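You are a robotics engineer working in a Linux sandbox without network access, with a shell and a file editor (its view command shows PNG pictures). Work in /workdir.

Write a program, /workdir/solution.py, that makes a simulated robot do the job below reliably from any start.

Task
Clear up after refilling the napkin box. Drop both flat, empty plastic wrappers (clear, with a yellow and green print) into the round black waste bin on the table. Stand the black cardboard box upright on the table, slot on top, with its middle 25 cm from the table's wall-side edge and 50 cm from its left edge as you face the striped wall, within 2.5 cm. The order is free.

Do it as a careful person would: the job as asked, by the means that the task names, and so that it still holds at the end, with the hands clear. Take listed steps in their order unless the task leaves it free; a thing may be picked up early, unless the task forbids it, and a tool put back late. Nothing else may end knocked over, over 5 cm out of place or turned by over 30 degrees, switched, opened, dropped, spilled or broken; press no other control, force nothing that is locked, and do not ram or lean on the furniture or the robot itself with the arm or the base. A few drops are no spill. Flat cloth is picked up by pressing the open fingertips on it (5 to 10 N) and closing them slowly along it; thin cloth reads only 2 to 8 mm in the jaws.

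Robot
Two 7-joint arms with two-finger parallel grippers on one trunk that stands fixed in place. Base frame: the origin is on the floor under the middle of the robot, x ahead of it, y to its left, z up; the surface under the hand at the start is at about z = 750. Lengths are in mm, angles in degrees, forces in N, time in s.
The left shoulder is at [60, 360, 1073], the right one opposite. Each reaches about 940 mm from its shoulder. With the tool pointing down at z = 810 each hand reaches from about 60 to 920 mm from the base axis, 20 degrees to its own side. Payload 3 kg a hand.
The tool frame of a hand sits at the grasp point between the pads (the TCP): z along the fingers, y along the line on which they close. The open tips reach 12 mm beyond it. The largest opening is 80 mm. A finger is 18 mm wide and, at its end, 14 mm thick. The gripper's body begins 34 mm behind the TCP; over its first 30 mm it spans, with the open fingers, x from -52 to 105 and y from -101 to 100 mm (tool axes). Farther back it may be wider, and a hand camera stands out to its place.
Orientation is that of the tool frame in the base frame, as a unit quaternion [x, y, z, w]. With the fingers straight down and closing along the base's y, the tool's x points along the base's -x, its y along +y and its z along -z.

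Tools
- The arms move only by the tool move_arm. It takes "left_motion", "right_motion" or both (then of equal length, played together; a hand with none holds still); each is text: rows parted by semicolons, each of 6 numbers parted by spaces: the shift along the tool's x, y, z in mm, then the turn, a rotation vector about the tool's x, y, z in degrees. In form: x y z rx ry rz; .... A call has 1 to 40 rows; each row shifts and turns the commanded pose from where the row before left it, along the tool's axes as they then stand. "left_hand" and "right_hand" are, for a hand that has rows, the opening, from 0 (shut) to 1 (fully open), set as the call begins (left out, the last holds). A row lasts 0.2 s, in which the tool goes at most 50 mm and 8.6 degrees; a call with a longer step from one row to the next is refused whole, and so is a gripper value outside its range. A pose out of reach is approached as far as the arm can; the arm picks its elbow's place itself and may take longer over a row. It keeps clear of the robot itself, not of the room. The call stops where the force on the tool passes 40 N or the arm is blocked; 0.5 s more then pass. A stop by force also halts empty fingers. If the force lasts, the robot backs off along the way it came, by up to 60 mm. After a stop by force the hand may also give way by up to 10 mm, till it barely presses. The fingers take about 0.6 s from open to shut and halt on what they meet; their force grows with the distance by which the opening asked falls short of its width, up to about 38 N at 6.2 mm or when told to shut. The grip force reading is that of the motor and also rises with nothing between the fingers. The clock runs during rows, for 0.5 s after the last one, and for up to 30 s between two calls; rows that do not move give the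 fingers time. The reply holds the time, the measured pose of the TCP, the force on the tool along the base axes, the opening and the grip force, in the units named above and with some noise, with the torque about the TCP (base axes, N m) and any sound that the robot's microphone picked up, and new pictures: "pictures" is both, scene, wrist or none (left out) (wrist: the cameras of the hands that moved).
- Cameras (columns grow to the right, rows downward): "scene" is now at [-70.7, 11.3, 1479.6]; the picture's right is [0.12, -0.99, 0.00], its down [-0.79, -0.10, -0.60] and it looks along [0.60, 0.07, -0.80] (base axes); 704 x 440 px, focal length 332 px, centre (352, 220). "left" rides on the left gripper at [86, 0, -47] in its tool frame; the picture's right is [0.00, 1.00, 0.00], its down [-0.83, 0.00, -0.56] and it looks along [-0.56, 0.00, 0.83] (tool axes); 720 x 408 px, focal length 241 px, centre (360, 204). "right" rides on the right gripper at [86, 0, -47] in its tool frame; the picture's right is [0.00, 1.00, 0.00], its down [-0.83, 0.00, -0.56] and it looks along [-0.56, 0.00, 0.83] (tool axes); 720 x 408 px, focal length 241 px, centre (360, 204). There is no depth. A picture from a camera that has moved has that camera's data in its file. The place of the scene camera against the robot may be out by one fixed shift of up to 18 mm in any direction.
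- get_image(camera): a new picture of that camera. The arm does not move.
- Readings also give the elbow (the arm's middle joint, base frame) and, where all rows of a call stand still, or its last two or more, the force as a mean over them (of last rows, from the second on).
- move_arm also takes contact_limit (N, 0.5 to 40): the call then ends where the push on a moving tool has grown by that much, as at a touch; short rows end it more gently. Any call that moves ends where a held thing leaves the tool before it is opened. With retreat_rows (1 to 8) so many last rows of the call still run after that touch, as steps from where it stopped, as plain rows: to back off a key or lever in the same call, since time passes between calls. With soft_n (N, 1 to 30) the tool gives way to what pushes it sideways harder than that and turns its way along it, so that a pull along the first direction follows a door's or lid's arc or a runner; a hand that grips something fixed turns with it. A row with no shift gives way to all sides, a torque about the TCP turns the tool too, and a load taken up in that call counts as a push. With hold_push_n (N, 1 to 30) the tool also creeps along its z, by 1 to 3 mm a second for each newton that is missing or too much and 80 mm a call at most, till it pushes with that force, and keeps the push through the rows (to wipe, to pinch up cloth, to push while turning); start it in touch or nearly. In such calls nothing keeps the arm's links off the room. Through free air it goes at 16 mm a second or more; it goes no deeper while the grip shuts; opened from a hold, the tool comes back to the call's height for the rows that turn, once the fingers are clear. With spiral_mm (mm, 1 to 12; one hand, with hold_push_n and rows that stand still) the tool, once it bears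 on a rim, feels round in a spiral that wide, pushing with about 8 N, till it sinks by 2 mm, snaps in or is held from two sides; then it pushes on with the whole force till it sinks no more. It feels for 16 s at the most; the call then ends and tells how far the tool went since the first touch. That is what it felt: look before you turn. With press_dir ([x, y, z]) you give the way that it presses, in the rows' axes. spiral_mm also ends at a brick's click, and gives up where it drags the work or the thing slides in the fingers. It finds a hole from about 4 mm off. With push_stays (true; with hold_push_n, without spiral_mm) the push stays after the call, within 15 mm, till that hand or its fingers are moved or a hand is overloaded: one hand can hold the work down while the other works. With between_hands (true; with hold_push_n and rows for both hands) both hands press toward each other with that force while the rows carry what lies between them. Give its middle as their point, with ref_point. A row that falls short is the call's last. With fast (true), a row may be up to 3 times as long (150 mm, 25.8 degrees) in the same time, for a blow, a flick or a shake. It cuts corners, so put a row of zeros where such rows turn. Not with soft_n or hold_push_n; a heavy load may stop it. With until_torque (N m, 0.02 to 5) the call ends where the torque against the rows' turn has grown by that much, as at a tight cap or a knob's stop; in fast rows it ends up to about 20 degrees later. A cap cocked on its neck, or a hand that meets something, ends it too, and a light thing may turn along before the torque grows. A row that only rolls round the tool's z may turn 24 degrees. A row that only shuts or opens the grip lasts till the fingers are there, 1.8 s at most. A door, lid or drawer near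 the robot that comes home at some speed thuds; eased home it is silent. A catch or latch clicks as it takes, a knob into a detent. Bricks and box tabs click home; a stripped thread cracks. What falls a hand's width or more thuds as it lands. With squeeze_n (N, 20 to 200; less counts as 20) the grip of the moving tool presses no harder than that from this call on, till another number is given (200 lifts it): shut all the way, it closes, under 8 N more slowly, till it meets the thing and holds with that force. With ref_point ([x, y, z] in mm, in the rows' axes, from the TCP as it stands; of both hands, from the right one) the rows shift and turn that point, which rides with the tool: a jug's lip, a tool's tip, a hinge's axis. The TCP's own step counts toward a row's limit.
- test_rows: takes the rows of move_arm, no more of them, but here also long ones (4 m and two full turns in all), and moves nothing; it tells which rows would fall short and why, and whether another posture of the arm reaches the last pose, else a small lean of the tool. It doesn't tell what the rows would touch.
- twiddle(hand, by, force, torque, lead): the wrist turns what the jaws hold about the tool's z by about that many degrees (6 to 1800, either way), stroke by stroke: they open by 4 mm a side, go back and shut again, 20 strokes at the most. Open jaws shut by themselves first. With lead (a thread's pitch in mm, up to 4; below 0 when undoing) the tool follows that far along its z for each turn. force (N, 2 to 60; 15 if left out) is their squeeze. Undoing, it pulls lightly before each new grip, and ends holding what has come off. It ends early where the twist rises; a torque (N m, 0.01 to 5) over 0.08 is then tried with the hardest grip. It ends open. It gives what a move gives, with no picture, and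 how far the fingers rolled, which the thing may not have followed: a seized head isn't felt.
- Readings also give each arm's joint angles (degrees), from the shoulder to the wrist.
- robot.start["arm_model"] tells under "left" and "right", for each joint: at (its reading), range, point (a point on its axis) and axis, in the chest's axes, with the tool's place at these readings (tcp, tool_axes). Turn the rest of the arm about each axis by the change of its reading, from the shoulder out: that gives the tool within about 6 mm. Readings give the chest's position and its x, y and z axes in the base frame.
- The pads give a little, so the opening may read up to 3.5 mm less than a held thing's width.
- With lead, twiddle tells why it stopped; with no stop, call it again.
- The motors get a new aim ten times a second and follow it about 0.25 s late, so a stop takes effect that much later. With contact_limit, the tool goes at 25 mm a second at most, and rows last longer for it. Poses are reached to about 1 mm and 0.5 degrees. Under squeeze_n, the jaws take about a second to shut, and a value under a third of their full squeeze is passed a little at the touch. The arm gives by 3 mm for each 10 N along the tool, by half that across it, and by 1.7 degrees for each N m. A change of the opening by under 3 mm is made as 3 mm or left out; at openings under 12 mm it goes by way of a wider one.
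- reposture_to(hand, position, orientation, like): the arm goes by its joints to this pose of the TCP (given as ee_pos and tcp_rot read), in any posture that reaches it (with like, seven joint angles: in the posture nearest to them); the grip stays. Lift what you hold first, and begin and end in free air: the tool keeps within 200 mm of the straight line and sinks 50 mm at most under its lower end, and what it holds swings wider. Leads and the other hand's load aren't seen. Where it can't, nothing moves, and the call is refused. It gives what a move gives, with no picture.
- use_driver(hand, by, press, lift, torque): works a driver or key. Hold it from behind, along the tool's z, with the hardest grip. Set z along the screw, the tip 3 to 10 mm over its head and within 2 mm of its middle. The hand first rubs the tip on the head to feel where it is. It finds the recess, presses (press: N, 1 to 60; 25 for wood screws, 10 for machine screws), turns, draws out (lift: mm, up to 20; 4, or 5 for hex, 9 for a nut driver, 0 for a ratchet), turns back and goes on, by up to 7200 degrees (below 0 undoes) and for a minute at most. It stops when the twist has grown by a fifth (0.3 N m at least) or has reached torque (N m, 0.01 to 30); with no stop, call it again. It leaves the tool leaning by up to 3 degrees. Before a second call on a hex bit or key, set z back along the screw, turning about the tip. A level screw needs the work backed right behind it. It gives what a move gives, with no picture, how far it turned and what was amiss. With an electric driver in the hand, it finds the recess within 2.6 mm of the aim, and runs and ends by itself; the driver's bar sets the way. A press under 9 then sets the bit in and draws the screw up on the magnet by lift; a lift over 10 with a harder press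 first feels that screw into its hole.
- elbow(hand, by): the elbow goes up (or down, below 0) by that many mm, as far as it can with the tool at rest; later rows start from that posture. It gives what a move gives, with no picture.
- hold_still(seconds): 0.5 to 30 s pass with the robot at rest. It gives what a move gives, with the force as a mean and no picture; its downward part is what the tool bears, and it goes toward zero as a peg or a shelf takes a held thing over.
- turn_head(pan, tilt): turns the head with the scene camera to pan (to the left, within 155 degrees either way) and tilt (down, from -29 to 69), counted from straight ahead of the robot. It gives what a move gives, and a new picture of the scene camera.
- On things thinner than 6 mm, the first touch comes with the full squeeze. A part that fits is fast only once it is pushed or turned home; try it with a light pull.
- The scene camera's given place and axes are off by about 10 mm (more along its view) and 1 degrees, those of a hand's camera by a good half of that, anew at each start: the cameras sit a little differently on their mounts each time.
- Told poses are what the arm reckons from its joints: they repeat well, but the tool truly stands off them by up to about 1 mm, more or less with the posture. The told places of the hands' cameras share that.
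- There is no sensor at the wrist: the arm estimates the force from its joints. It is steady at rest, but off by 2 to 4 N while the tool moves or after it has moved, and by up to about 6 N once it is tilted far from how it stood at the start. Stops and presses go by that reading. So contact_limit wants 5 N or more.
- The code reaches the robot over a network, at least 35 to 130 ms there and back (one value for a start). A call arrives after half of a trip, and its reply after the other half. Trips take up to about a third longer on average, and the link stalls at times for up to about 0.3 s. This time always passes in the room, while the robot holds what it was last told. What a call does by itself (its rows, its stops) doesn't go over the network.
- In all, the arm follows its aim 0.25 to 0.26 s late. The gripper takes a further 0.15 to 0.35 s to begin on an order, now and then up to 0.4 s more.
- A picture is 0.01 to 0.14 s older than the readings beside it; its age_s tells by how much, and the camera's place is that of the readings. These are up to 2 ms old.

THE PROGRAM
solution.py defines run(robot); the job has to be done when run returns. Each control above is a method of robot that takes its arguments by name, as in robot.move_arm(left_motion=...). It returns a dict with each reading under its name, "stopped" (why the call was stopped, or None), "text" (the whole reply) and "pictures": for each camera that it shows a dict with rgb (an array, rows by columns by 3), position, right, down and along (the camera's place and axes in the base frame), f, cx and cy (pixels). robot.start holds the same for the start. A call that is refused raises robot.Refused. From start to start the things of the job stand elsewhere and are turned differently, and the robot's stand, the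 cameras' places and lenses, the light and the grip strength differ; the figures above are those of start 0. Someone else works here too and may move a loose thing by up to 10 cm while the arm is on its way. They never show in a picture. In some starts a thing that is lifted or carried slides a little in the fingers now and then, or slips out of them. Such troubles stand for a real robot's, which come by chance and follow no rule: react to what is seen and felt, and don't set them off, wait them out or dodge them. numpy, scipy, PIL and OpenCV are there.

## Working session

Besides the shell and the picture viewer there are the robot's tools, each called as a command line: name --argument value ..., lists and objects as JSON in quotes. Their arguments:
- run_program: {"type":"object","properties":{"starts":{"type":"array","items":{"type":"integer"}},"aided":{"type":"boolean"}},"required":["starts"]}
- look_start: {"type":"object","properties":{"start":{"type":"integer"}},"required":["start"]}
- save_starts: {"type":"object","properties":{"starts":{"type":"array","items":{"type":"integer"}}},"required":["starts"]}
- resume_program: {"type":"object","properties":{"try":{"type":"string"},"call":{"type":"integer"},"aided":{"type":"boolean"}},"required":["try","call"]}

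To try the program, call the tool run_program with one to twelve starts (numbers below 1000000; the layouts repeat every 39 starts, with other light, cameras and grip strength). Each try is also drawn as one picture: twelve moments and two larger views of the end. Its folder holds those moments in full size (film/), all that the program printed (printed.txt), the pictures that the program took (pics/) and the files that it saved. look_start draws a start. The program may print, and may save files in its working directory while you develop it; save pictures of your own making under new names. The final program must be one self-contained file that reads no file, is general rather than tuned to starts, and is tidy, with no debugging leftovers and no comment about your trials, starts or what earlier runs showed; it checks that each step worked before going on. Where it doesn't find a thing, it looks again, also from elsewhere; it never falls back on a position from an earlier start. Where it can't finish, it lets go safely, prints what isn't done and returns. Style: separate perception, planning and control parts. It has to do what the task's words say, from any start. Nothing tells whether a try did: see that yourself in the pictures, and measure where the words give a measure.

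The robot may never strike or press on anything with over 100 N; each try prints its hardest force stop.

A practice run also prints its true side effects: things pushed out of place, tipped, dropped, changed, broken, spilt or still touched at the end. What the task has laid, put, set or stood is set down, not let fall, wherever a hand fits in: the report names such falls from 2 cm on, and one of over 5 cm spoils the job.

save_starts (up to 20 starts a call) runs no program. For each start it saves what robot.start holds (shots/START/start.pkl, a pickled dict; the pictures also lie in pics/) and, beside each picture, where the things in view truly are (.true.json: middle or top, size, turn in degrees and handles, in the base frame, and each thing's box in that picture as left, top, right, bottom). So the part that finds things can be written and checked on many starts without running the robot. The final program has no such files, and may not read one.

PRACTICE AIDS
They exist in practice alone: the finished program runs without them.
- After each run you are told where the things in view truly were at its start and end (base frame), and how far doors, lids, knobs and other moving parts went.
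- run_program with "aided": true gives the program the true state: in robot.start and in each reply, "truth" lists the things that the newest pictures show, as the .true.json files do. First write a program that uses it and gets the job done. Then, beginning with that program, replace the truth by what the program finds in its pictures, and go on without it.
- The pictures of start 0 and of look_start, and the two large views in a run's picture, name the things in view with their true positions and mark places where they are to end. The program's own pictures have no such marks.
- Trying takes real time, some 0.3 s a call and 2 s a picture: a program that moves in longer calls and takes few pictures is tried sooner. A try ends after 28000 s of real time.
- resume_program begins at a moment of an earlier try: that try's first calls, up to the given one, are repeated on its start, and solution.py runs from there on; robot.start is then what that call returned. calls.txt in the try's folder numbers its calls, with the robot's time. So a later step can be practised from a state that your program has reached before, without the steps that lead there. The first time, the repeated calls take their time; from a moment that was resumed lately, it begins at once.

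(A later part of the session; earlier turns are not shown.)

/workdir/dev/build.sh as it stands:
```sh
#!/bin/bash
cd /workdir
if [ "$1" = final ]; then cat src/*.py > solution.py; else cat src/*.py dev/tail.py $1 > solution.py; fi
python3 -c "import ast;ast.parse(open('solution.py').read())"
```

```bash
cd /workdir && cat src/4_control.py src/5_job.py; cat dev/tail.py
```

```text
# ======================================================================================
# Control
# ======================================================================================

class Body:
    """The robot's controls, in terms of poses in the base frame."""
    MAX_ROWS, MAX_STRIDE, MAX_TURN = 40, 48.0, 8.2
    STILL = np.zeros(6)

    def __init__(self, robot):
        self.robot = robot
        self.reading = robot.start
        self.mounts = {camera: Mount() for camera in ("scene", "left", "right")}

    def pose(self, hand):
        return Pose(np.array(self.reading[f"{hand}_ee_pos"], float), Rotation.from_quat(self.reading[f"{hand}_tcp_rot"]))

    def gap(self, hand):
        return float(self.reading[f"{hand}_finger_gap"])

    def is_at(self, hand, pose, within):
        return np.linalg.norm(self.pose(hand).position - pose.position) <= within

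    def view(self, camera, reading=None):
        """A camera's picture out of a reading, or a new one."""
        picture = (reading or self.robot.get_image(camera=camera))["pictures"][camera]
        return View(picture, self.mounts[camera], None if camera == "scene" else self.gap(camera))

    def turn_head(self, pan, tilt):
        return self.view("scene", self.robot.turn_head(pan=pan, tilt=tilt))

    def _rows(self, hand, poses, stride):
        here, rows = self.pose(hand), []
        for pose in poses:
            shift, turn = pose.position - here.position, (here.rotation.inv() * pose.rotation).as_rotvec(degrees=True)
            count = max(1, int(np.ceil(max(np.linalg.norm(shift) / stride, np.linalg.norm(turn) / self.MAX_TURN))))
            for k in range(count):
                axes = here.rotation * Rotation.from_rotvec(turn * k / count, degrees=True)
                rows.append(np.r_[axes.inv().apply(shift), turn] / count)
            here = pose
        return rows

    def _play(self, hand, rows, opening=None, **options):
        """Runs rows; tells why they were stopped, or None."""
        if opening is not None:
            options[f"{hand}_hand"] = float(np.clip(opening / FULL_OPENING, 0.0, 1.0))
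        for first_row in range(0, len(rows), self.MAX_ROWS):
            text = "; ".join(" ".join(f"{value:.3f}" for value in row) for row in rows[first_row:first_row + self.MAX_ROWS])
            try:
                self.reading = self.robot.move_arm(**{f"{hand}_motion": text}, **options)
            except self.robot.Refused as refusal:
                raise Trouble(f"a move was refused ({refusal})") from refusal
            if self.reading["stopped"]:
                break
        return self.reading["stopped"]

    def move(self, hand, *poses, stride=MAX_STRIDE, rest=0, **options):
        """Goes through poses, stride mm a row, and stands still for rest rows."""
        return self._play(hand, self._rows(hand, poses, stride) + [self.STILL] * rest, **options)

    def grip(self, hand, opening, rows=3, **options):
        return self._play(hand, [self.STILL] * rows, opening, **options)

    def open(self, hand):
        for _ in range(4):
            self.grip(hand, FULL_OPENING, rows=6, squeeze_n=200.0)
            if self.gap(hand) > FULL_OPENING - 10.0:
                return
        raise Trouble(f"the {hand} hand does not open")

    def reach(self, hand, *poses, within=15.0, **options):
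        """Goes through poses and makes sure that the hand arrives."""
        stopped = self.move(hand, *poses, **options)
        if not stopped and not self.is_at(hand, poses[-1], within):
            stopped = self.move(hand, poses[-1], **options)
        if stopped or not self.is_at(hand, poses[-1], within):
            raise Trouble(f"the {hand} hand did not get to its place ({stopped or 'out of reach'})")

    def travel(self, hand, pose, **options):
        """Goes to pose over the top of everything on the table, and comes to rest there."""
        here = self.pose(hand)
        way = [here.at(z=TRAVEL_Z)] if here.position[2] < TRAVEL_Z - 40.0 else []
        way += [pose.at(z=TRAVEL_Z)] if pose.position[2] < TRAVEL_Z - 40.0 else []
        self.reach(hand, *way, pose, rest=3, **options)

    def feel(self, hand, pose, force=5.0, stride=2.0, **options):
        """Goes slowly toward pose; tells whether a touch ended the move."""
        return bool(self.move(hand, pose, stride=stride, contact_limit=force, **options))

    def shut_pressing(self, hand, push):
        """Shuts the jaws along the table, pressing on it; tells whether they did shut."""
        press = {"hold_push_n": push, "press_dir": self.pose(hand).rotation.inv().apply(DOWN).tolist()}
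        stopped = self.grip(hand, None, **press)
        for squeeze in (20.0, 200.0, 200.0, 200.0):
            if not stopped and self.gap(hand) > 4.0:
                stopped = self.grip(hand, 0.0, rows=8, squeeze_n=squeeze, **press)
        return self.gap(hand) < 8.0

    def lift_off(self, hand):
        """Rises gently, bit by bit; tells whether the hand came along freely."""
        for rise in (6.0, 10.0, 24.0):
            pose = self.pose(hand).raised(rise)
            if self.feel(hand, pose, force=18.0, stride=rise / 4) or not self.is_at(hand, pose, 5.0):
                return False
        return True

    def work_free(self, hand, pulls=400):
        """Gets a hand that sticks to the table off it: lets go, then draws it straight up, pull by pull."""
        for pull in range(pulls):
            here = self.pose(hand)
            if here.position[2] > TABLE_Z + 40.0:
                return
            if pull < 8 and self.gap(hand) < PINCH_OPENING - 4.0:
                self.grip(hand, PINCH_OPENING, rows=8, squeeze_n=200.0)
            elif pull < 16:
                self.lift_off(hand)
            else:
                self.move(hand, here.raised(40.0), stride=8.0 if pull < 40 else 40.0, rest=10)
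        raise Trouble(f"the {hand} hand is stuck")


# ======================================================================================
# The job
# ======================================================================================

def first(*options):
    """The first of the options that is not None; those that are functions are called in turn."""
    for option in options:
        value = option() if callable(option) else option
        if value is not None:
            return value
    return None


class Lookout:
    """Takes the cameras to where they see the things, and keeps the layout up to date."""
    HEAD_POSES = ((5.0, 50.0), (25.0, 55.0), (-20.0, 50.0), (0.0, 65.0))
    OVERVIEWS = (Pose.down((500.0, 30.0, 1270.0), -10.0, -22.0), Pose.down((600.0, 400.0, 1230.0), 0.0, -22.0))
    TURNED_VIEWS = (Pose.down((600.0, 150.0, 1130.0), -80.0, -15.0), Pose.down((620.0, 330.0, 1130.0), 70.0, -15.0))
    FURTHER_VIEWS = (Pose.down((730.0, 330.0, 1150.0), 0.0, -10.0), Pose.down((400.0, 500.0, 1230.0), 0.0, -30.0),
                     Pose.down((400.0, 100.0, 1230.0), -30.0, -30.0), Pose.down((640.0, 0.0, 1200.0), -30.0, -5.0))

    def __init__(self, body, layout):
        self.body, self.layout = body, layout
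        self.watch_offset = np.zeros(2)  # from what the right camera makes of the bin to what the left one does

    def look_from(self, pose):
        self.body.travel("left", pose, opening=FULL_OPENING, within=40.0)
        return self.body.view("left")

    def post_watch(self):
        """Finds the bin with the head's camera and takes the right hand aside, looking at it."""
        self.layout.bin = first(find_bin(self.body.view("scene")),
                                *(lambda head=head: find_bin(self.body.turn_head(*head)) for head in self.HEAD_POSES))
        if self.layout.bin is None:
            raise Trouble("the waste bin was not found")
        self.body.travel("right", watch_pose(self.layout.bin), opening=FULL_OPENING)

    def measure_table(self):
        """Learns how the left camera sits, then where the table's edges are; gives the views taken."""
        views = [self.look_from(pose) for pose in self.OVERVIEWS[:1] + self.TURNED_VIEWS + self.OVERVIEWS[1:]]
        for pose in self.FURTHER_VIEWS + (None,):
            fitted = fit_mount(views)
            if not fitted:
                self.body.mounts["left"].error = np.zeros(6)
            self.layout.table = find_table(views)
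            if pose is None or fitted and self.layout.table is not None:
                break
            views.append(self.look_from(pose))
        if self.layout.table is None:
            raise Trouble("the table's edges were not found")
        return views

    def survey(self, wrappers_expected):
        """Renews the layout from the left hand's views, with further ones while something is missing."""
        layout = self.layout
        if layout.bin is None:
            self.post_watch()
        views = self.measure_table() if layout.table is None else [self.look_from(pose) for pose in self.OVERVIEWS]
        self.place_bin(views[0])
        layout.flowers = first(find_flowers(views[0], layout.table), layout.flowers)
        for pose in self.FURTHER_VIEWS + (None,):
            layout.box = self.box_in(views)
            layout.wrappers = merged([find_wrappers(view, layout.table, layout.bin) for view in views])
            if pose is None or layout.box is not None and len(layout.wrappers) >= wrappers_expected:
                break
            views.append(self.look_from(pose))
        if layout.box is None:
            raise Trouble("the box was not found")

    def place_bin(self, view):
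        watch = self.body.view("right")
        watched = first(find_bin(watch, self.layout.bin, 180.0), lambda: find_bin(watch))
        seen = find_bin(view, self.layout.bin, 180.0) if watched is None else find_bin(view, watched, 40.0)
        if seen is not None and watched is not None:
            self.watch_offset = seen - watched
        self.layout.bin = first(seen, watched, self.layout.bin)

    def watch_bin(self):
        """Renews the bin's place from the right hand's camera."""
        seen = find_bin(self.body.view("right"), self.layout.bin - self.watch_offset, 150.0)
        if seen is not None:
            self.layout.bin = seen + self.watch_offset
        return self.layout.bin

    def box_in(self, views):
        """The box, from the view that is the most nearly over it."""
        known = first(self.layout.box, *(lambda view=view: find_box(view) for view in views))
        if known is None:
            return None
        views = sorted(views, key=lambda view: distance(view.position, known.xy))
        return first(*(lambda view=view: find_box(view, known.xy, 30.0, [known.yaw]) for view in views[:2]),
                     *(lambda view=view: find_box(view) for view in views))

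    def height_in_bin(self):
        """Looks into the bin with the right hand: how high the topmost wrapper lies, or None."""
        target, views = at_height(self.layout.bin, BIN_TOP), []
        for side in (-45.0, 45.0):
            self.body.travel("right", viewpoint("right", target + [0.0, side, 0.0], 260.0, 0.0), within=40.0)
            views.append(self.body.view("right"))
        self.body.travel("right", watch_pose(self.layout.bin))
        return print_in_bin(views, self.layout.bin)


class Job:
    WRAPPERS = 2
    ROUNDS = 16
    AIM = 10.0  # the box is slid again while it is farther than this from its place

    def __init__(self, robot):
        self.body = Body(robot)
        self.layout = Layout()
        self.lookout = Lookout(self.body, self.layout)
        self.dropped = 0
        self.bin_checked = True
        self.failures = Counter()
        self.slides = 0
        self.pushes = 0
        self.picked_at = None

    # ---- the box

    def box_error(self):
        return distance(self.layout.box.xy, self.layout.table.goal)

    def hover_over_slot(self):
        """Brings the fingers over the slot, following the box if it has been moved."""
        body, layout = self.body, self.layout
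        for _ in range(4):
            hold, route = plan_slide(layout)
            body.travel("left", hold.pose(layout.box).raised(150.0), opening=hold.entering)
            for height in (60.0, None):
                box = find_box(body.view("left"), layout.box.xy, 20.0, [layout.box.yaw])
                if box is None or distance(box.xy, layout.box.xy) > 15.0 or abs(wrapped(box.yaw - layout.box.yaw)) > 8.0:
                    break
                layout.box = box
                if height is None:
                    return hold, [box.xy] + route[1:]
                body.reach("left", hold.pose(box).raised(height), stride=24.0, rest=3)
            target = at_height(layout.box.xy, BOX_TOP)
            view = self.lookout.look_from(viewpoint("left", target, 380.0, bearing("left", target)))
            layout.box = self.lookout.box_in([view])
            if layout.box is None:
                raise Trouble("the box is no longer where it was")
            self.lookout.watch_bin()
        raise Trouble("the box could not be approached")

    def slide_box(self):
        body, layout = self.body, self.layout
        self.slides += 1
        hold, route = self.hover_over_slot()
        yaw, pose = layout.box.yaw, hold.pose(layout.box)
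        body.reach("left", pose.raised(22.0), stride=20.0, within=2.5)
        if body.feel("left", pose) and body.pose("left").position[2] > SLOT_Z + 4.0:
            raise Trouble("the fingers did not go into the slot")
        if not box_is_at(body.view("left"), layout.box):
            raise Trouble("the box is not round the fingers")
        layout.box = Box(route[-1], yaw)
        body.grip("left", hold.sliding, rows=2)
        body.reach("left", *(hold.pose(Box(xy, yaw)) for xy in route[1:]), stride=14.0, within=4.0)
        if hold.sliding > hold.entering:
            nudges = [layout.box.point(SLOT_PLAY * way) for way in ((1, 0), (0, 1), (-1, 0), (0, -1), (0, 0))]
            body.reach("left", *(hold.pose(Box(xy, yaw)) for xy in nudges), stride=3.0, within=4.0)
        body.grip("left", hold.entering, rows=2)
        body.reach("left", body.pose("left").raised(40.0), stride=10.0)

    # ---- the wrappers

    def hover_over_wrapper(self, wrapper):
        """Brings the open fingers over the wrapper, following it if it has been moved."""
        body, layout = self.body, self.layout
        for look in range(4):
            pose = plan_pinch(wrapper, layout, self.failures["pinch"])
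            body.travel("left", pose.raised(150.0), opening=PINCH_OPENING)
            seen = find_wrappers(body.view("left"), layout.table, layout.bin)
            again = min(seen, key=lambda other: distance(other.print_xy, wrapper.print_xy), default=None)
            if again is None or distance(again.print_xy, wrapper.print_xy) > 160.0:
                raise Trouble("a wrapper is no longer where it was")
            if distance(again.print_xy, wrapper.print_xy) < 20.0 + 10.0 * look:
                return pose, wrapper
            wrapper = again
        raise Trouble("a wrapper could not be approached")

    def pinch(self, pose):
        """Presses the fingertips on the film, draws up a fold and lifts it."""
        body = self.body
        body.reach("left", pose.raised(50.0), within=10.0)
        body.reach("left", pose.raised(26.0), stride=12.0, within=3.0)
        if not body.feel("left", pose.raised(-8.0)):
            raise Trouble("the fingers did not touch the table")
        push = (5.0, 4.0, 6.0)[self.failures["pinch"] % 3]
        if not (body.shut_pressing("left", push) and body.lift_off("left") and self.holds_film()):
            self.failures["pinch"] += 1
            raise Trouble("the fingers did not get hold of a wrapper")
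        self.picked_at = pose

    def holds_film(self):
        return 0.7 < self.body.gap("left") < 12.0

    def carry(self, *poses, within=40.0, stride=36.0):
        """Takes the wrapper through poses; tells whether it got there."""
        stopped = self.body.move("left", *poses, stride=stride)
        if not self.holds_film():
            raise Trouble("a wrapper slipped out of the jaws")
        return not stopped and self.body.is_at("left", poses[-1], within)

    def carry_to_bin(self, held):
        """Brings the wrapper over the bin's mouth, following the bin if it has been moved."""
        body, layout = self.body, self.layout
        for _ in range(8):
            here = body.pose("left")
            if here.position[2] < TRAVEL_Z - 40.0 and not self.carry(here.at(z=TRAVEL_Z)):
                continue
            aimed = self.lookout.watch_bin()
            release = plan_release(aimed, held)
            if (self.carry(*carry_route(body.pose("left"), over(release), layout))
                    and distance(self.lookout.watch_bin(), aimed) < 15.0
                    and self.carry(release.raised(45.0), stride=20.0, within=8.0)
                    and distance(self.lookout.watch_bin(), aimed) < 20.0):
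                return release
        raise Trouble("the hand did not get over the bin")

    def bin_wrapper(self, wrapper):
        body = self.body
        pose, wrapper = self.hover_over_wrapper(wrapper)
        self.pinch(pose)
        self.bin_checked = False
        release = self.carry_to_bin(held=0.8 * pose.rotation.inv().apply(at_height(wrapper.xy - pose.position[:2], 0.0)))
        body.feel("left", release, stride=4.0)
        body.open("left")
        self.dropped += 1
        body.reach("left", release.raised(45.0), over(release), stride=20.0, within=40.0)

    def push_into_bin(self):
        """Pokes down a wrapper that has lodged in the bin's mouth."""
        self.pushes += 1
        release = plan_release(self.layout.bin, np.zeros(3))
        self.body.travel("left", over(release), opening=0.0, within=40.0)
        self.body.reach("left", release.raised(70.0), stride=20.0)
        self.body.feel("left", release, stride=4.0)
        self.body.reach("left", release.raised(45.0), over(release), stride=20.0, within=40.0)

    # ---- the whole

    def open_steps(self):
        """Looks the table over; gives what is left to do, by name, the most pressing first."""
        layout, steps = self.layout, {}
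        self.lookout.survey(self.WRAPPERS - self.dropped)
        if not self.bin_checked:
            height = self.lookout.height_in_bin()
            if height is None and self.dropped:
                self.dropped = 0
                self.lookout.survey(self.WRAPPERS)
            self.bin_checked = height is None or height < BIN_TOP - 40.0
            if not self.bin_checked and self.pushes < 3:
                steps["bin"] = self.push_into_bin
        blocking = [wrapper for wrapper in layout.wrappers if in_the_way(wrapper, layout.box, layout.table.goal)]
        if blocking:
            steps["wrapper in the way"] = partial(self.bin_wrapper, blocking[0])
        if self.box_error() > (self.AIM if self.slides < 4 else PLACE_TOLERANCE - 7.0):
            steps["box"] = self.slide_box
        for wrapper in sorted(layout.wrappers, key=lambda wrapper: wrapper.xy[0]):
            steps[f"wrapper near {np.round(wrapper.xy, -2)}"] = partial(self.bin_wrapper, wrapper)
        return steps

    def let_go(self):
        """Lays down what the left hand holds and takes it clear."""
        body = self.body
        body.work_free("left")
        if self.holds_film() and self.picked_at is not None:
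            body.travel("left", self.picked_at.raised(45.0))
        if body.gap("left") < 12.0:
            body.open("left")
        here = body.pose("left")
        body.move("left", here.at(z=max(here.position[2], TRAVEL_Z)), stride=24.0)

    def undone(self):
        layout = self.layout
        if layout.table is None or layout.box is None or self.box_error() > PLACE_TOLERANCE:
            yield "the box is not on its place"
        if layout.wrappers or self.dropped < self.WRAPPERS or not self.bin_checked:
            yield "not both wrappers are known to be in the bin"

    def do(self):
        for _ in range(self.ROUNDS):
            name = "survey"
            try:
                steps = self.open_steps()
                if not steps:
                    break
                name = min(steps, key=lambda name: self.failures[name] // 2)
                steps[name]()
            except Trouble as trouble:
                print(f"Trouble ({name}): {trouble}")
                self.failures[name] += 1
                try:
                    self.let_go()
                except Trouble as worse:
                    print("Giving up:", worse)
                    break
        undone = list(self.undone())
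        print("Not done: " + "; ".join(undone) if undone else "Done.")


def run(robot):
    Job(robot).do()


# ---------------- development hooks ----------------
import time as _time, pickle as _pickle
def _log(*a):
    with open('log.txt','a') as f: print(*a,file=f)
np.set_printoptions(precision=1,suppress=True,linewidth=250)
_truth={}
class _Spy:
    def __init__(s,r): s._r=r; s.start=r.start; s.Refused=r.Refused; s.n=0; s.note(r.start)
    def note(s,rep):
        for t in rep.get('truth') or []:
            old=_truth.get(t['name'])
            if old and 'centre' in t and 'napkin'!=t['name'][-6:] and np.linalg.norm(np.subtract(old['centre'],t['centre']))>3: _log('      TRUTH',t['name'],t['centre'],t.get('yaw',''),t.get('tilt',''),t.get('foot_top_z',t.get('top_z','')))
            if not old or 'centre' not in t or np.linalg.norm(np.subtract(old['centre'],t['centre']))>3: _truth[t['name']]=t
    def __getattr__(s,name):
        f=getattr(s._r,name)
        def call(**kw):
            s.n+=1; rep=f(**kw)
            h='right' if 'right_motion' in kw else 'left'
            o={k:v for k,v in kw.items() if 'motion' not in k and k!='press_dir'}
            if name=='move_arm':
                st=rep['stopped']
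                _log(f"  {s.n} t{rep['t']} {h}",rep[h+'_ee_pos'],'F',rep[h+'_ft_force'],'gap',rep[h+'_finger_gap'],'q46',rep[h+'_joint angles'][3:6],o,(st or '')[:110],[l for l in rep['text'].split('\n') if 'sound' in l or 'heard' in l or 'short' in l or 'reach' in l] or '')
            else: _log(f"  {s.n} {name}",o)
            s.note(rep); return rep
        return call
def _wrap(cls,name,after=None):
    f=getattr(cls,name)
    def g(self,*a,**k):
        _log('>',name); t=_time.process_time()
        try: r=f(self,*a,**k)
        except Trouble as e: _log('!',name,e); raise
        _log('<',name,'cpu %.1f'%(_time.process_time()-t),after(self,r) if after else ''); return r
    setattr(cls,name,g)
def _lay(j,r):
    L=j.layout
    return f"goal {L.table and L.table.goal} yaw {L.table and round(L.table.yaw,2)} box {L.box and (L.box.xy,round(float(L.box.yaw),1))} bin {L.bin} off {j.watch_offset} fl {L.flowers} wr {[(w.xy,int(w.area)) for w in L.wrappers]}".replace('array','')
_wrap(Lookout,'survey',_lay); _wrap(Lookout,'measure_table',lambda j,r:np.round(j.body.mounts['left'].error,2).tolist())
_wrap(Job,'hover_over_slot',lambda j,r:(r,j.layout.box)); _wrap(Job,'slide_box'); _wrap(Job,'pinch'); _wrap(Job,'bin_wrapper'); _wrap(Job,'push_into_bin')
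_wrap(Job,'hover_over_wrapper',lambda j,r:r[1]); _wrap(Lookout,'watch_bin',lambda j,r:j.layout.bin); _wrap(Lookout,'height_in_bin',lambda j,r:r)
_run=run
def run(robot):
    _run(_Spy(robot))
```

```bash
cd /workdir && dev/build.sh && tail -5 solution.py && ls runs exp
```

```text
_wrap(Job,'hover_over_slot',lambda j,r:(r,j.layout.box)); _wrap(Job,'slide_box'); _wrap(Job,'pinch'); _wrap(Job,'bin_wrapper'); _wrap(Job,'push_into_bin')
_wrap(Job,'hover_over_wrapper',lambda j,r:r[1]); _wrap(Lookout,'watch_bin',lambda j,r:j.layout.bin); _wrap(Lookout,'height_in_bin',lambda j,r:r)
_run=run
def run(robot):
    _run(_Spy(robot))
exp:
e1.py
e2.py
e3.py
e4.py
e5.py
e6.py
e7.py
e8.py

runs:
003_start0
004_start1
004_start2
004_start3
004_start4
004_start5
004_start6
005_start10
005_start11
005_start12
005_start7
005_start8
005_start9
006_start0
007_start0
008_start0
009_start39
009_start41
009_start44
009_start47
009_start50
009_start53
009_start56
009_start59
010_start59
011_start59
012_start22
013_start0
014_start100
014_start86
014_start87
014_start89
014_start93
014_start94
014_start95
015_start39
015_start40
015_start42
015_start43
016_start78
016_start79
016_start80
016_start81
016_start82
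016_start83
016_start84
016_start85
016_start88
016_start90
016_start91
016_start92
017_start101
017_start95
017_start96
017_start97
017_start98
017_start99
018_start78
019_start42
020_start42
021_start59
022_start78
023_start78
```

run_program --starts '[102,103,104,105]'

```text
start 102: the program ran to its end; ended at 194 s after 103 calls; force stops 0; side effects: none; picture: runs/024_start102/film.png
truly, at the start (base frame, mm): spare 12-napkin pack wrapper middle [361.0, 429.0, 753.0]; waste bin middle [454.0, -166.0, 883.0], turned 7.0 degrees; 36-napkin pack wrapper middle [591.0, 440.0, 759.0]; slotted cardboard box middle [393.0, 127.0, 791.0], turned 0.0 degrees; table top [700.0, 71.0, 750.0], turned -90.0 degrees
truly, at the end (base frame, mm): waste bin middle [454.0, -166.0, 883.0], turned 7.0 degrees; 36-napkin pack wrapper middle [462.0, -158.0, 821.0]; slotted cardboard box middle [720.0, 198.0, 791.0], turned -1.0 degrees; table top [700.0, 71.0, 750.0], turned -90.0 degrees
truly, parts that move: box end flap turns from 0 (shut) to 90 (open) degrees: 0 at the start, 0 to 0 on the way, -0 at the end; front dust flap turns from 0 (shut) to 120 (open) degrees: 1.5 at the start, 1.5 to 1.5 on the way, 1.5 at the end
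Trouble (wrapper near [400. 400.]): the fingers did not get hold of a wrapper
Done.

start 103: the program ran to its end; ended at 341 s after 190 calls; force stops 0; side effects: none; picture: runs/024_start103/film.png
truly, at the start (base frame, mm): spare 12-napkin pack wrapper middle [411.0, 479.0, 753.0]; waste bin middle [531.0, -49.0, 883.0], turned -15.0 degrees; 36-napkin pack wrapper middle [641.0, 490.0, 759.0]; slotted cardboard box middle [590.0, 228.0, 791.0], turned 0.0 degrees; table top [750.0, 120.0, 750.0], turned -90.0 degrees
truly, at the end (base frame, mm): waste bin middle [531.0, -49.0, 883.0], turned -15.0 degrees; 36-napkin pack wrapper middle [641.0, 491.0, 759.0]; slotted cardboard box middle [770.0, 249.0, 791.0], turned 0.0 degrees; table top [750.0, 120.0, 750.0], turned -90.0 degrees; tuck tab middle [688.0, 249.0, 829.0], turned to 3.1 degrees (shut 0.0, open 80.0); box end flap middle [680.0, 249.0, 792.0], turned to -0.0 degrees (shut 0.0, open 90.0)
truly, parts that move: tuck tab turns from 0 (shut) to 80 (open) degrees: 3.1 at the start, 3.1 to 3.1 on the way, 3.1 at the end; box end flap turns from 0 (shut) to 90 (open) degrees: 0 at the start, 0 to 0 on the way, -0 at the end
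Trouble (wrapper near [400. 500.]): the fingers did not get hold of a wrapper
Trouble (wrapper near [600. 500.]): the fingers did not get hold of a wrapper
Trouble (wrapper near [600. 500.]): the fingers did not get hold of a wrapper
Trouble (wrapper near [600. 500.]): the left hand did not get to its place (stopped in row 2 (left hand): the arm was blocked; the commanded pose is now the measured one)
Trouble (survey): the left hand did not get to its place (stopped in row 4 (left hand): the arm was blocked; the commanded pose is now the measured one)
Trouble (wrapper near [600. 500.]): the left hand did not get to its place (stopped in row 2 (left hand): the arm was blocked; the commanded pose is now the measured one)
Trouble (survey): the left hand did not get to its place (stopped in row 4 (left hand): the arm was blocked; the commanded pose is now the measured one)
Trouble (wrapper near [600. 500.]): the left hand did not get to its place (stopped in row 2 (left hand): the arm was blocked; the commanded pose is now the measured one)
Trouble (survey): the left hand did not get to its place (stopped in row 4 (left hand): the arm was blocked; the commanded pose is now the measured one)
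Trouble (wrapper near [600. 500.]): the left hand did not get to its place (stopped in row 2 (left hand): the arm was blocked; the commanded pose is now the measured one)
Trouble (survey): the left hand did not get to its place (stopped in row 4 (left hand): the arm was blocked; the commanded pose is now the measured one)
Trouble (wrapper near [600. 500.]): the left hand did not get to its place (stopped in row 2 (left hand): the arm was blocked; the commanded pose is now the measured one)
Trouble (wrapper near [600. 500.]): the left hand did not get to its place (stopped in row 2 (left hand): the arm was blocked; the commanded pose is now the measured one)
Trouble (survey): the left hand did not get to its place (stopped in row 4 (left hand): the arm was blocked; the commanded pose is now the measured one)
Not done: not both wrappers are known to be in the bin

start 104: the program ran to its end; ended at 153 s after 86 calls; force stops 0; side effects: none; picture: runs/024_start104/film.png
truly, at the start (base frame, mm): spare 12-napkin pack wrapper middle [361.0, 379.0, 753.0]; waste bin middle [487.0, -239.0, 883.0], turned -178.0 degrees; 36-napkin pack wrapper middle [591.0, 390.0, 759.0]; slotted cardboard box middle [547.0, 119.0, 791.0], turned 0.0 degrees; table top [700.0, 20.0, 750.0], turned -90.0 degrees; tuck tab middle [465.0, 119.0, 829.0], turned to 3.1 degrees (shut 0.0, open 80.0)
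truly, at the end (base frame, mm): waste bin middle [487.0, -239.0, 883.0], turned -178.0 degrees; 36-napkin pack wrapper middle [484.0, -220.0, 807.0]; slotted cardboard box middle [720.0, 147.0, 791.0], turned 0.0 degrees; table top [700.0, 20.0, 750.0], turned -90.0 degrees
truly, parts that move: tuck tab turns from 0 (shut) to 80 (open) degrees: 3.1 at the start, 3.1 to 3.1 on the way, 3.1 at the end; box end flap turns from 0 (shut) to 90 (open) degrees: 0 at the start, 0 to 0 on the way, -0 at the end; front dust flap turns from 0 (shut) to 120 (open) degrees: 1.5 at the start, 1.5 to 1.5 on the way, 1.5 at the end
Done.

start 105: the program ran to its end; ended at 164 s after 86 calls; force stops 0; side effects: none; picture: runs/024_start105/film.png
truly, at the start (base frame, mm): spare 12-napkin pack wrapper middle [361.0, 479.0, 753.0]; waste bin middle [447.0, -214.0, 883.0], turned 92.0 degrees; 36-napkin pack wrapper middle [591.0, 490.0, 759.0]; slotted cardboard box middle [380.0, 70.0, 791.0], turned 0.0 degrees; table top [700.0, 120.0, 750.0], turned -90.0 degrees
truly, at the end (base frame, mm): waste bin middle [447.0, -214.0, 883.0], turned 92.0 degrees; 36-napkin pack wrapper middle [468.0, -204.0, 816.0]; slotted cardboard box middle [722.0, 251.0, 791.0], turned 0.0 degrees; table top [700.0, 120.0, 750.0], turned -90.0 degrees
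truly, parts that move: box end flap turns from 0 (shut) to 90 (open) degrees: 0 at the start, 0 to 0 on the way, -0 at the end; front dust flap turns from 0 (shut) to 120 (open) degrees: 1.5 at the start, 1.5 to 1.5 on the way, 1.5 at the end
Done.
```

```bash
cd /workdir && sed -n 1,175p runs/024_start103/log.txt | cut -c1-230 | grep -n "" | sed -n 35,175p
```

```text
35:  26 t53.0 left [599.4, 400.3, 1229.6] F [0.8, 0.0, 0.1] gap 79.9 q46 [74.5, -0.7, 113.6] {'left_hand': 1.0}  
36:  27 get_image {'camera': 'left'}
37:  28 get_image {'camera': 'right'}
38:< survey cpu 0.7 goal [771.5 249.9] yaw 0.32 box (([771.3, 249. ]), -0.5) bin [528. -54.] off [-4.  8.] fl [824.4  62.5] wr [(([646.1, 491.4]), 12812), (([426.4, 476.2]), 14540)]
39:> bin_wrapper
40:> hover_over_wrapper
41:  29 t57.1 left [426.4, 474.3, 911.2] F [0.3, -0.2, 1.4] gap 55.9 q46 [153.1, -1.8, 42.6] {'left_hand': 0.7}  
42:  30 get_image {'camera': 'left'}
43:< hover_over_wrapper cpu 0.3 Wrapper(xy=array([426.4, 476.2]), print_xy=array([424.9, 434.2]), area=np.float64(14540.0))
44:> pinch
45:  31 t58.5 left [426.8, 476.5, 812.1] F [0.8, 0.3, 1.0] gap 55.9 q46 [152.9, 4.5, 25.9] {}  
46:  32 t59.6 left [426.6, 476.4, 787.1] F [0.0, 0.5, 0.9] gap 55.9 q46 [152.6, 7.1, 21.1] {}  
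47:  33 t63.0 left [425.7, 475.6, 764.5] F [0.7, 0.5, 0.1] gap 55.9 q46 [151.7, 9.3, 17.5] {'contact_limit': 5.0} stopped in row 14 (left hand): the force on the tool changed by as much as was asked; the commanded pose now l 
48:  34 t64.2 left [426.0, 475.6, 764.3] F [-1.1, -0.4, 4.1] gap 55.9 q46 [151.7, 9.4, 17.4] {'hold_push_n': 5.0}  
49:  35 t68.8 left [425.8, 476.1, 764.4] F [0.8, 1.1, 4.0] gap 1.9 q46 [151.7, 9.2, 17.5] {'squeeze_n': 20.0, 'hold_push_n': 5.0, 'left_hand': 0.0}  
50:  36 t70.1 left [425.3, 475.9, 764.7] F [4.1, -0.5, 1.1] gap 1.9 q46 [151.7, 9.1, 17.7] {'contact_limit': 18.0}  
51:! pinch the fingers did not get hold of a wrapper
52:! bin_wrapper the fingers did not get hold of a wrapper
53:  37 t73.7 left [425.3, 476.0, 764.6] F [0.6, 0.1, 1.2] gap 56.5 q46 [151.7, 9.2, 17.6] {'squeeze_n': 200.0, 'left_hand': 0.7}  
54:  38 t75.0 left [425.9, 475.7, 775.1] F [0.9, 0.1, 0.1] gap 56.5 q46 [152.2, 8.2, 19.2] {'contact_limit': 18.0}  
55:  39 t76.4 left [425.9, 475.5, 785.5] F [0.7, -0.4, -1.0] gap 56.5 q46 [152.6, 7.2, 20.7] {'contact_limit': 18.0}  
56:  40 t77.9 left [426.1, 476.3, 809.3] F [-0.3, 0.2, -0.4] gap 56.5 q46 [153.4, 4.7, 24.5] {'contact_limit': 18.0}  
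57:  41 t81.3 left [427.0, 478.1, 1126.5] F [-0.2, -0.2, 0.4] gap 56.5 q46 [135.3, -4.1, 78.4] {}  
58:> survey
59:  42 t84.5 left [500.7, 30.5, 1271.4] F [1.7, 0.7, 0.2] gap 80.0 q46 [63.9, 5.4, 118.8] {'left_hand': 1.0}  
60:  43 get_image {'camera': 'left'}
61:  44 t87.5 left [599.2, 400.6, 1230.2] F [0.7, -0.6, 0.6] gap 80.0 q46 [74.6, -1.8, 113.6] {'left_hand': 1.0}  
62:  45 get_image {'camera': 'left'}
63:  46 get_image {'camera': 'right'}
64:< survey cpu 1.0 goal [771.5 249.9] yaw 0.32 box (([771.1, 249.1]), -0.3) bin [528. -54.] off [-4.  8.] fl [823.8  62.5] wr [(([645.3, 492.2]), 12884), (([394.2, 477.6]), 22244)]
65:> bin_wrapper
66:> hover_over_wrapper
67:  47 t92.1 left [393.5, 477.8, 911.8] F [0.3, 1.1, -0.5] gap 56.0 q46 [153.9, -11.0, 50.4] {'left_hand': 0.7}  
68:  48 get_image {'camera': 'left'}
69:  49 t95.8 left [404.6, 475.6, 912.1] F [1.4, 0.7, 0.8] gap 56.0 q46 [152.2, -10.6, 50.5] {'left_hand': 0.7}  
70:  50 get_image {'camera': 'left'}
71:< hover_over_wrapper cpu 0.7 Wrapper(xy=array([406.3, 500.7]), print_xy=array([404.5, 458.7]), area=np.float64(9416.0))
72:> pinch
73:  51 t97.3 left [405.5, 474.9, 811.8] F [0.1, 0.9, 0.6] gap 56.0 q46 [152.4, -11.4, 33.4] {}  
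74:  52 t98.2 left [405.6, 476.0, 788.4] F [1.0, 0.3, -0.5] gap 56.0 q46 [151.8, -11.7, 29.4] {}  
75:  53 t101.6 left [405.6, 476.3, 765.3] F [1.4, -0.4, 1.1] gap 56.0 q46 [150.8, -11.9, 25.9] {'contact_limit': 5.0} stopped in row 14 (left hand): the force on the tool changed by as much as was asked; the commanded pose now l 
76:  54 t102.8 left [406.0, 476.3, 765.2] F [1.2, -0.4, 3.1] gap 56.0 q46 [150.8, -11.7, 25.8] {'hold_push_n': 4.0}  
77:  55 t107.2 left [405.6, 475.9, 765.2] F [0.4, 1.8, 3.5] gap 2.0 q46 [151.1, -12.6, 25.3] {'squeeze_n': 20.0, 'hold_push_n': 4.0, 'left_hand': 0.0}  
78:  56 t108.5 left [405.4, 475.9, 769.7] F [0.6, 0.5, -0.3] gap 2.0 q46 [151.3, -12.6, 26.0] {'contact_limit': 18.0}  
79:  57 t109.9 left [405.7, 475.9, 780.0] F [0.1, -0.6, 0.1] gap 2.0 q46 [151.7, -12.5, 27.6] {'contact_limit': 18.0}  
80:  58 t111.4 left [405.6, 476.0, 804.1] F [1.3, -0.2, 0.8] gap 2.0 q46 [152.6, -12.3, 31.4] {'contact_limit': 18.0}  
81:< pinch cpu 0.1 
82:  59 t113.9 left [406.4, 477.2, 1124.8] F [0.5, -0.3, 0.0] gap 2.0 q46 [134.3, -9.3, 85.4] {}  
83:> watch_bin
84:  60 get_image {'camera': 'right'}
85:< watch_bin cpu 0.1 [528. -54.]
86:  61 t117.8 left [518.5, -71.0, 1125.6] F [0.2, -0.2, 0.1] gap 2.0 q46 [93.8, -6.0, 73.7] {}  
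87:> watch_bin
88:  62 get_image {'camera': 'right'}
89:< watch_bin cpu 0.1 [528. -54.]
90:  63 t119.3 left [516.9, -69.9, 1050.3] F [-0.7, -0.1, 1.0] gap 2.0 q46 [102.2, -7.6, 63.4] {}  
91:> watch_bin
92:  64 get_image {'camera': 'right'}
93:< watch_bin cpu 0.1 [528. -54.]
94:  65 t122.4 left [517.7, -71.6, 1004.5] F [0.2, 0.3, 1.2] gap 2.0 q46 [105.2, -9.2, 57.8] {'contact_limit': 5.0}  
95:  66 t125.1 left [517.7, -71.5, 1004.4] F [0.1, 0.2, 1.3] gap 80.0 q46 [105.2, -9.2, 57.7] {'squeeze_n': 200.0, 'left_hand': 1.0}  
96:  67 t127.1 left [516.9, -71.2, 1125.9] F [1.0, 0.3, -0.5] gap 80.0 q46 [94.1, -5.7, 73.6] {}  
97:< bin_wrapper cpu 1.0 
98:> survey
99:  68 t129.3 left [499.5, 29.6, 1270.0] F [0.8, -0.6, 1.2] gap 80.0 q46 [64.9, 4.8, 118.0] {'left_hand': 1.0}  
100:  69 get_image {'camera': 'left'}
101:  70 t132.3 left [600.0, 400.8, 1229.8] F [1.2, -1.5, 0.3] gap 80.0 q46 [74.5, -2.2, 113.5] {'left_hand': 1.0}  
102:  71 get_image {'camera': 'left'}
103:  72 get_image {'camera': 'right'}
104:< survey cpu 0.5 goal [771.5 249.9] yaw 0.32 box (([771. , 249.3]), -0.3) bin [528. -56.] off [-4.  6.] fl [824.3  62.4] wr [(([645.7, 491.9]), 12988)]
105:> height_in_bin
106:  73 t136.5 right [566.8, -101.2, 1207.4] F [0.8, -0.5, -1.1] gap 80.0 q46 [81.9, 5.5, 100.1] {}  
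107:  74 get_image {'camera': 'right'}
108:  75 t138.1 right [567.1, -11.3, 1206.9] F [0.1, -0.6, 0.5] gap 80.0 q46 [67.4, 5.7, 103.8] {}  
109:  76 get_image {'camera': 'right'}
110:  77 t141.8 right [527.1, -385.7, 1305.2] F [-0.4, 0.2, 0.3] gap 80.0 q46 [99.6, 2.1, 94.4] {}  
111:< height_in_bin cpu 0.3 765.0
112:> bin_wrapper
113:> hover_over_wrapper
114:  78 t145.1 left [669.5, 492.8, 912.0] F [-0.8, 0.0, -0.5] gap 56.0 q46 [110.2, -1.5, 46.1] {'left_hand': 0.7}  
115:  79 get_image {'camera': 'left'}
116:< hover_over_wrapper cpu 0.3 Wrapper(xy=array([645.7, 491.9]), print_xy=array([687.7, 492.5]), area=np.float64(12988.0))
117:> pinch
118:  80 t146.5 left [671.2, 492.4, 812.4] F [0.5, 0.9, 0.0] gap 56.0 q46 [109.8, -2.2, 35.3] {}  
119:  81 t147.7 left [670.8, 492.1, 787.5] F [-0.3, 0.6, -0.5] gap 56.0 q46 [109.1, -2.2, 33.1] {}  
120:  82 t151.1 left [671.2, 492.1, 763.5] F [0.0, 0.0, 0.5] gap 56.0 q46 [108.4, -2.5, 30.4] {'contact_limit': 5.0} stopped in row 14 (left hand): the force on the tool changed by as much as was asked; the commanded pose now l 
121:  83 t152.4 left [671.4, 492.1, 763.3] F [-0.8, -0.7, 7.2] gap 56.0 q46 [108.4, -2.4, 30.4] {'hold_push_n': 4.0}  
122:  84 t156.5 left [670.6, 491.5, 763.6] F [1.5, -3.0, 6.4] gap 18.2 q46 [108.4, -2.5, 30.7] {'squeeze_n': 20.0, 'hold_push_n': 4.0, 'left_hand': 0.0}  
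123:  85 t158.6 left [670.1, 491.2, 763.6] F [3.0, -5.2, 12.7] gap 16.0 q46 [108.4, -2.4, 30.9] {'squeeze_n': 200.0, 'hold_push_n': 4.0, 'left_hand': 0.0}  
124:  86 t161.3 left [668.9, 490.4, 763.5] F [2.9, -6.8, 11.4] gap 12.0 q46 [108.6, -2.3, 31.1] {'squeeze_n': 200.0, 'hold_push_n': 4.0, 'left_hand': 0.0} stopped in row 8 (left hand): the arm was blocked; the commanded pose is now th
125:! pinch the fingers did not get hold of a wrapper
126:! bin_wrapper the fingers did not get hold of a wrapper
127:  87 t165.9 left [668.9, 490.1, 763.6] F [1.0, -0.5, 1.2] gap 56.0 q46 [108.6, -2.3, 31.2] {'squeeze_n': 200.0, 'left_hand': 0.7}  
128:  88 t168.2 left [663.2, 488.8, 765.4] F [0.8, 0.0, 0.1] gap 56.0 q46 [109.3, -2.2, 32.5] {'contact_limit': 18.0}  
129:  89 t169.6 left [673.6, 492.8, 786.9] F [3.4, 0.9, 1.9] gap 56.0 q46 [108.9, -2.2, 32.5] {'contact_limit': 18.0}  
130:  90 t171.9 left [669.2, 490.2, 781.3] F [0.2, -0.1, -0.5] gap 56.0 q46 [109.2, -2.2, 32.7] {'contact_limit': 18.0}  
131:  91 t173.2 left [668.9, 490.6, 787.5] F [-0.5, 0.4, 0.0] gap 56.0 q46 [109.5, -2.1, 33.3] {'contact_limit': 18.0}  
132:  92 t174.6 left [669.1, 490.8, 797.8] F [0.1, -0.7, -0.3] gap 56.0 q46 [109.8, -2.1, 34.2] {'contact_limit': 18.0}  
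133:  93 t176.1 left [669.1, 491.0, 822.0] F [0.5, 0.1, -0.2] gap 56.0 q46 [110.4, -1.9, 36.5] {'contact_limit': 18.0}  
134:  94 t179.3 left [667.9, 489.8, 1124.5] F [1.0, -0.4, 0.1] gap 56.0 q46 [95.7, -0.3, 73.2] {}  
135:> survey
136:  95 t182.7 left [499.7, 29.9, 1268.6] F [-0.4, 1.0, 1.6] gap 80.0 q46 [64.9, 3.7, 118.1] {'left_hand': 1.0}  
137:  96 get_image {'camera': 'left'}
138:  97 t185.7 left [598.7, 400.4, 1230.1] F [0.3, -0.2, -0.5] gap 80.0 q46 [74.4, -2.4, 113.8] {'left_hand': 1.0}  
139:  98 get_image {'camera': 'left'}
140:  99 get_image {'camera': 'right'}
141:< survey cpu 0.7 goal [771.5 249.9] yaw 0.32 box (([771.2, 249.6]), -0.4) bin [526. -56.] off [-6.  8.] fl [823.8  62.1] wr [(([649.4, 491.1]), 12324)]
142:> bin_wrapper
143:> hover_over_wrapper
144:  100 t190.1 left [662.4, 492.4, 912.7] F [0.5, 0.3, -0.4] gap 56.0 q46 [112.2, -3.8, 45.0] {'left_hand': 0.7}  
145:  101 get_image {'camera': 'left'}
146:< hover_over_wrapper cpu 0.3 Wrapper(xy=array([649.4, 491.1]), print_xy=array([691.3, 494.4]), area=np.float64(12324.0))
147:> pinch
148:  102 t191.7 left [662.5, 492.1, 810.9] F [0.7, 0.4, -0.4] gap 56.0 q46 [112.0, -5.6, 34.2] {}  
149:  103 t192.6 left [661.0, 492.0, 788.7] F [-0.1, 1.0, 0.1] gap 56.0 q46 [111.6, -6.0, 31.9] {}  
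150:  104 t197.1 left [662.9, 492.2, 763.4] F [2.1, -0.1, 3.5] gap 55.9 q46 [109.9, -6.4, 29.9] {'contact_limit': 5.0} stopped in row 18 (left hand): the force on the tool changed by as much as was asked; the commanded pose now l 
151:  105 t198.2 left [662.0, 492.1, 763.4] F [4.0, 0.5, 8.8] gap 55.8 q46 [110.1, -6.4, 29.9] {'hold_push_n': 6.0}  
152:  106 t200.8 left [660.8, 491.9, 763.3] F [1.3, -0.3, 4.8] gap 50.1 q46 [110.3, -6.3, 30.0] {'squeeze_n': 20.0, 'hold_push_n': 6.0, 'left_hand': 0.0}  
153:  107 t203.0 left [660.4, 491.9, 763.3] F [2.1, 0.3, 4.4] gap 43.4 q46 [110.3, -6.3, 30.1] {'squeeze_n': 200.0, 'hold_push_n': 6.0, 'left_hand': 0.0}  
154:  108 t205.6 left [660.4, 492.0, 763.3] F [1.7, 0.6, 5.4] gap 36.0 q46 [110.3, -6.4, 30.0] {'squeeze_n': 200.0, 'hold_push_n': 6.0, 'left_hand': 0.0}  
155:  109 t208.3 left [660.2, 492.0, 763.4] F [1.7, -0.6, 8.8] gap 30.9 q46 [110.4, -6.4, 30.1] {'squeeze_n': 200.0, 'hold_push_n': 6.0, 'left_hand': 0.0}  
156:! pinch the fingers did not get hold of a wrapper
157:! bin_wrapper the fingers did not get hold of a wrapper
158:  110 t214.7 left [659.1, 491.9, 763.2] F [1.7, -0.4, 8.6] gap 55.7 q46 [110.7, -6.4, 29.9] {'squeeze_n': 200.0, 'left_hand': 0.7}  
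159:  111 t216.0 left [661.2, 492.7, 772.8] F [0.0, 0.7, -0.1] gap 56.2 q46 [110.7, -6.3, 31.0] {'contact_limit': 18.0}  
160:  112 t217.4 left [661.7, 492.9, 783.0] F [0.7, -1.0, -0.1] gap 56.2 q46 [111.0, -6.1, 31.8] {'contact_limit': 18.0}  
161:  113 t218.9 left [661.6, 492.7, 807.0] F [0.7, -0.5, -0.1] gap 56.2 q46 [111.8, -5.8, 34.1] {'contact_limit': 18.0}  
162:  114 t222.3 left [662.8, 493.2, 1124.4] F [0.8, -0.9, -0.6] gap 56.2 q46 [96.9, -1.5, 72.8] {}  
163:> survey
164:  115 t225.7 left [497.5, 32.6, 1271.8] F [0.5, -0.4, 0.0] gap 80.0 q46 [65.4, 3.4, 118.1] {'left_hand': 1.0}  
165:  116 get_image {'camera': 'left'}
166:  117 t228.5 left [599.2, 399.5, 1230.9] F [0.8, 0.4, 0.2] gap 80.0 q46 [74.1, -3.3, 114.1] {'left_hand': 1.0}  
167:  118 get_image {'camera': 'left'}
168:  119 get_image {'camera': 'right'}
169:< survey cpu 0.4 goal [771.5 249.9] yaw 0.32 box (([771.1, 248.9]), -0.3) bin [528. -56.] off [-4.  6.] fl [825.2  62. ] wr [(([646.2, 484.8]), 12412)]
170:> bin_wrapper
171:> hover_over_wrapper
172:  120 t232.0 left [689.5, 486.7, 911.9] F [0.4, -0.5, -0.6] gap 56.0 q46 [105.9, -4.0, 47.3] {'left_hand': 0.7}  
173:  121 get_image {'camera': 'left'}
174:< hover_over_wrapper cpu 0.2 Wrapper(xy=array([646.2, 484.8]), print_xy=array([688.1, 487.4]), area=np.float64(12412.0))
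175:> pinch
```

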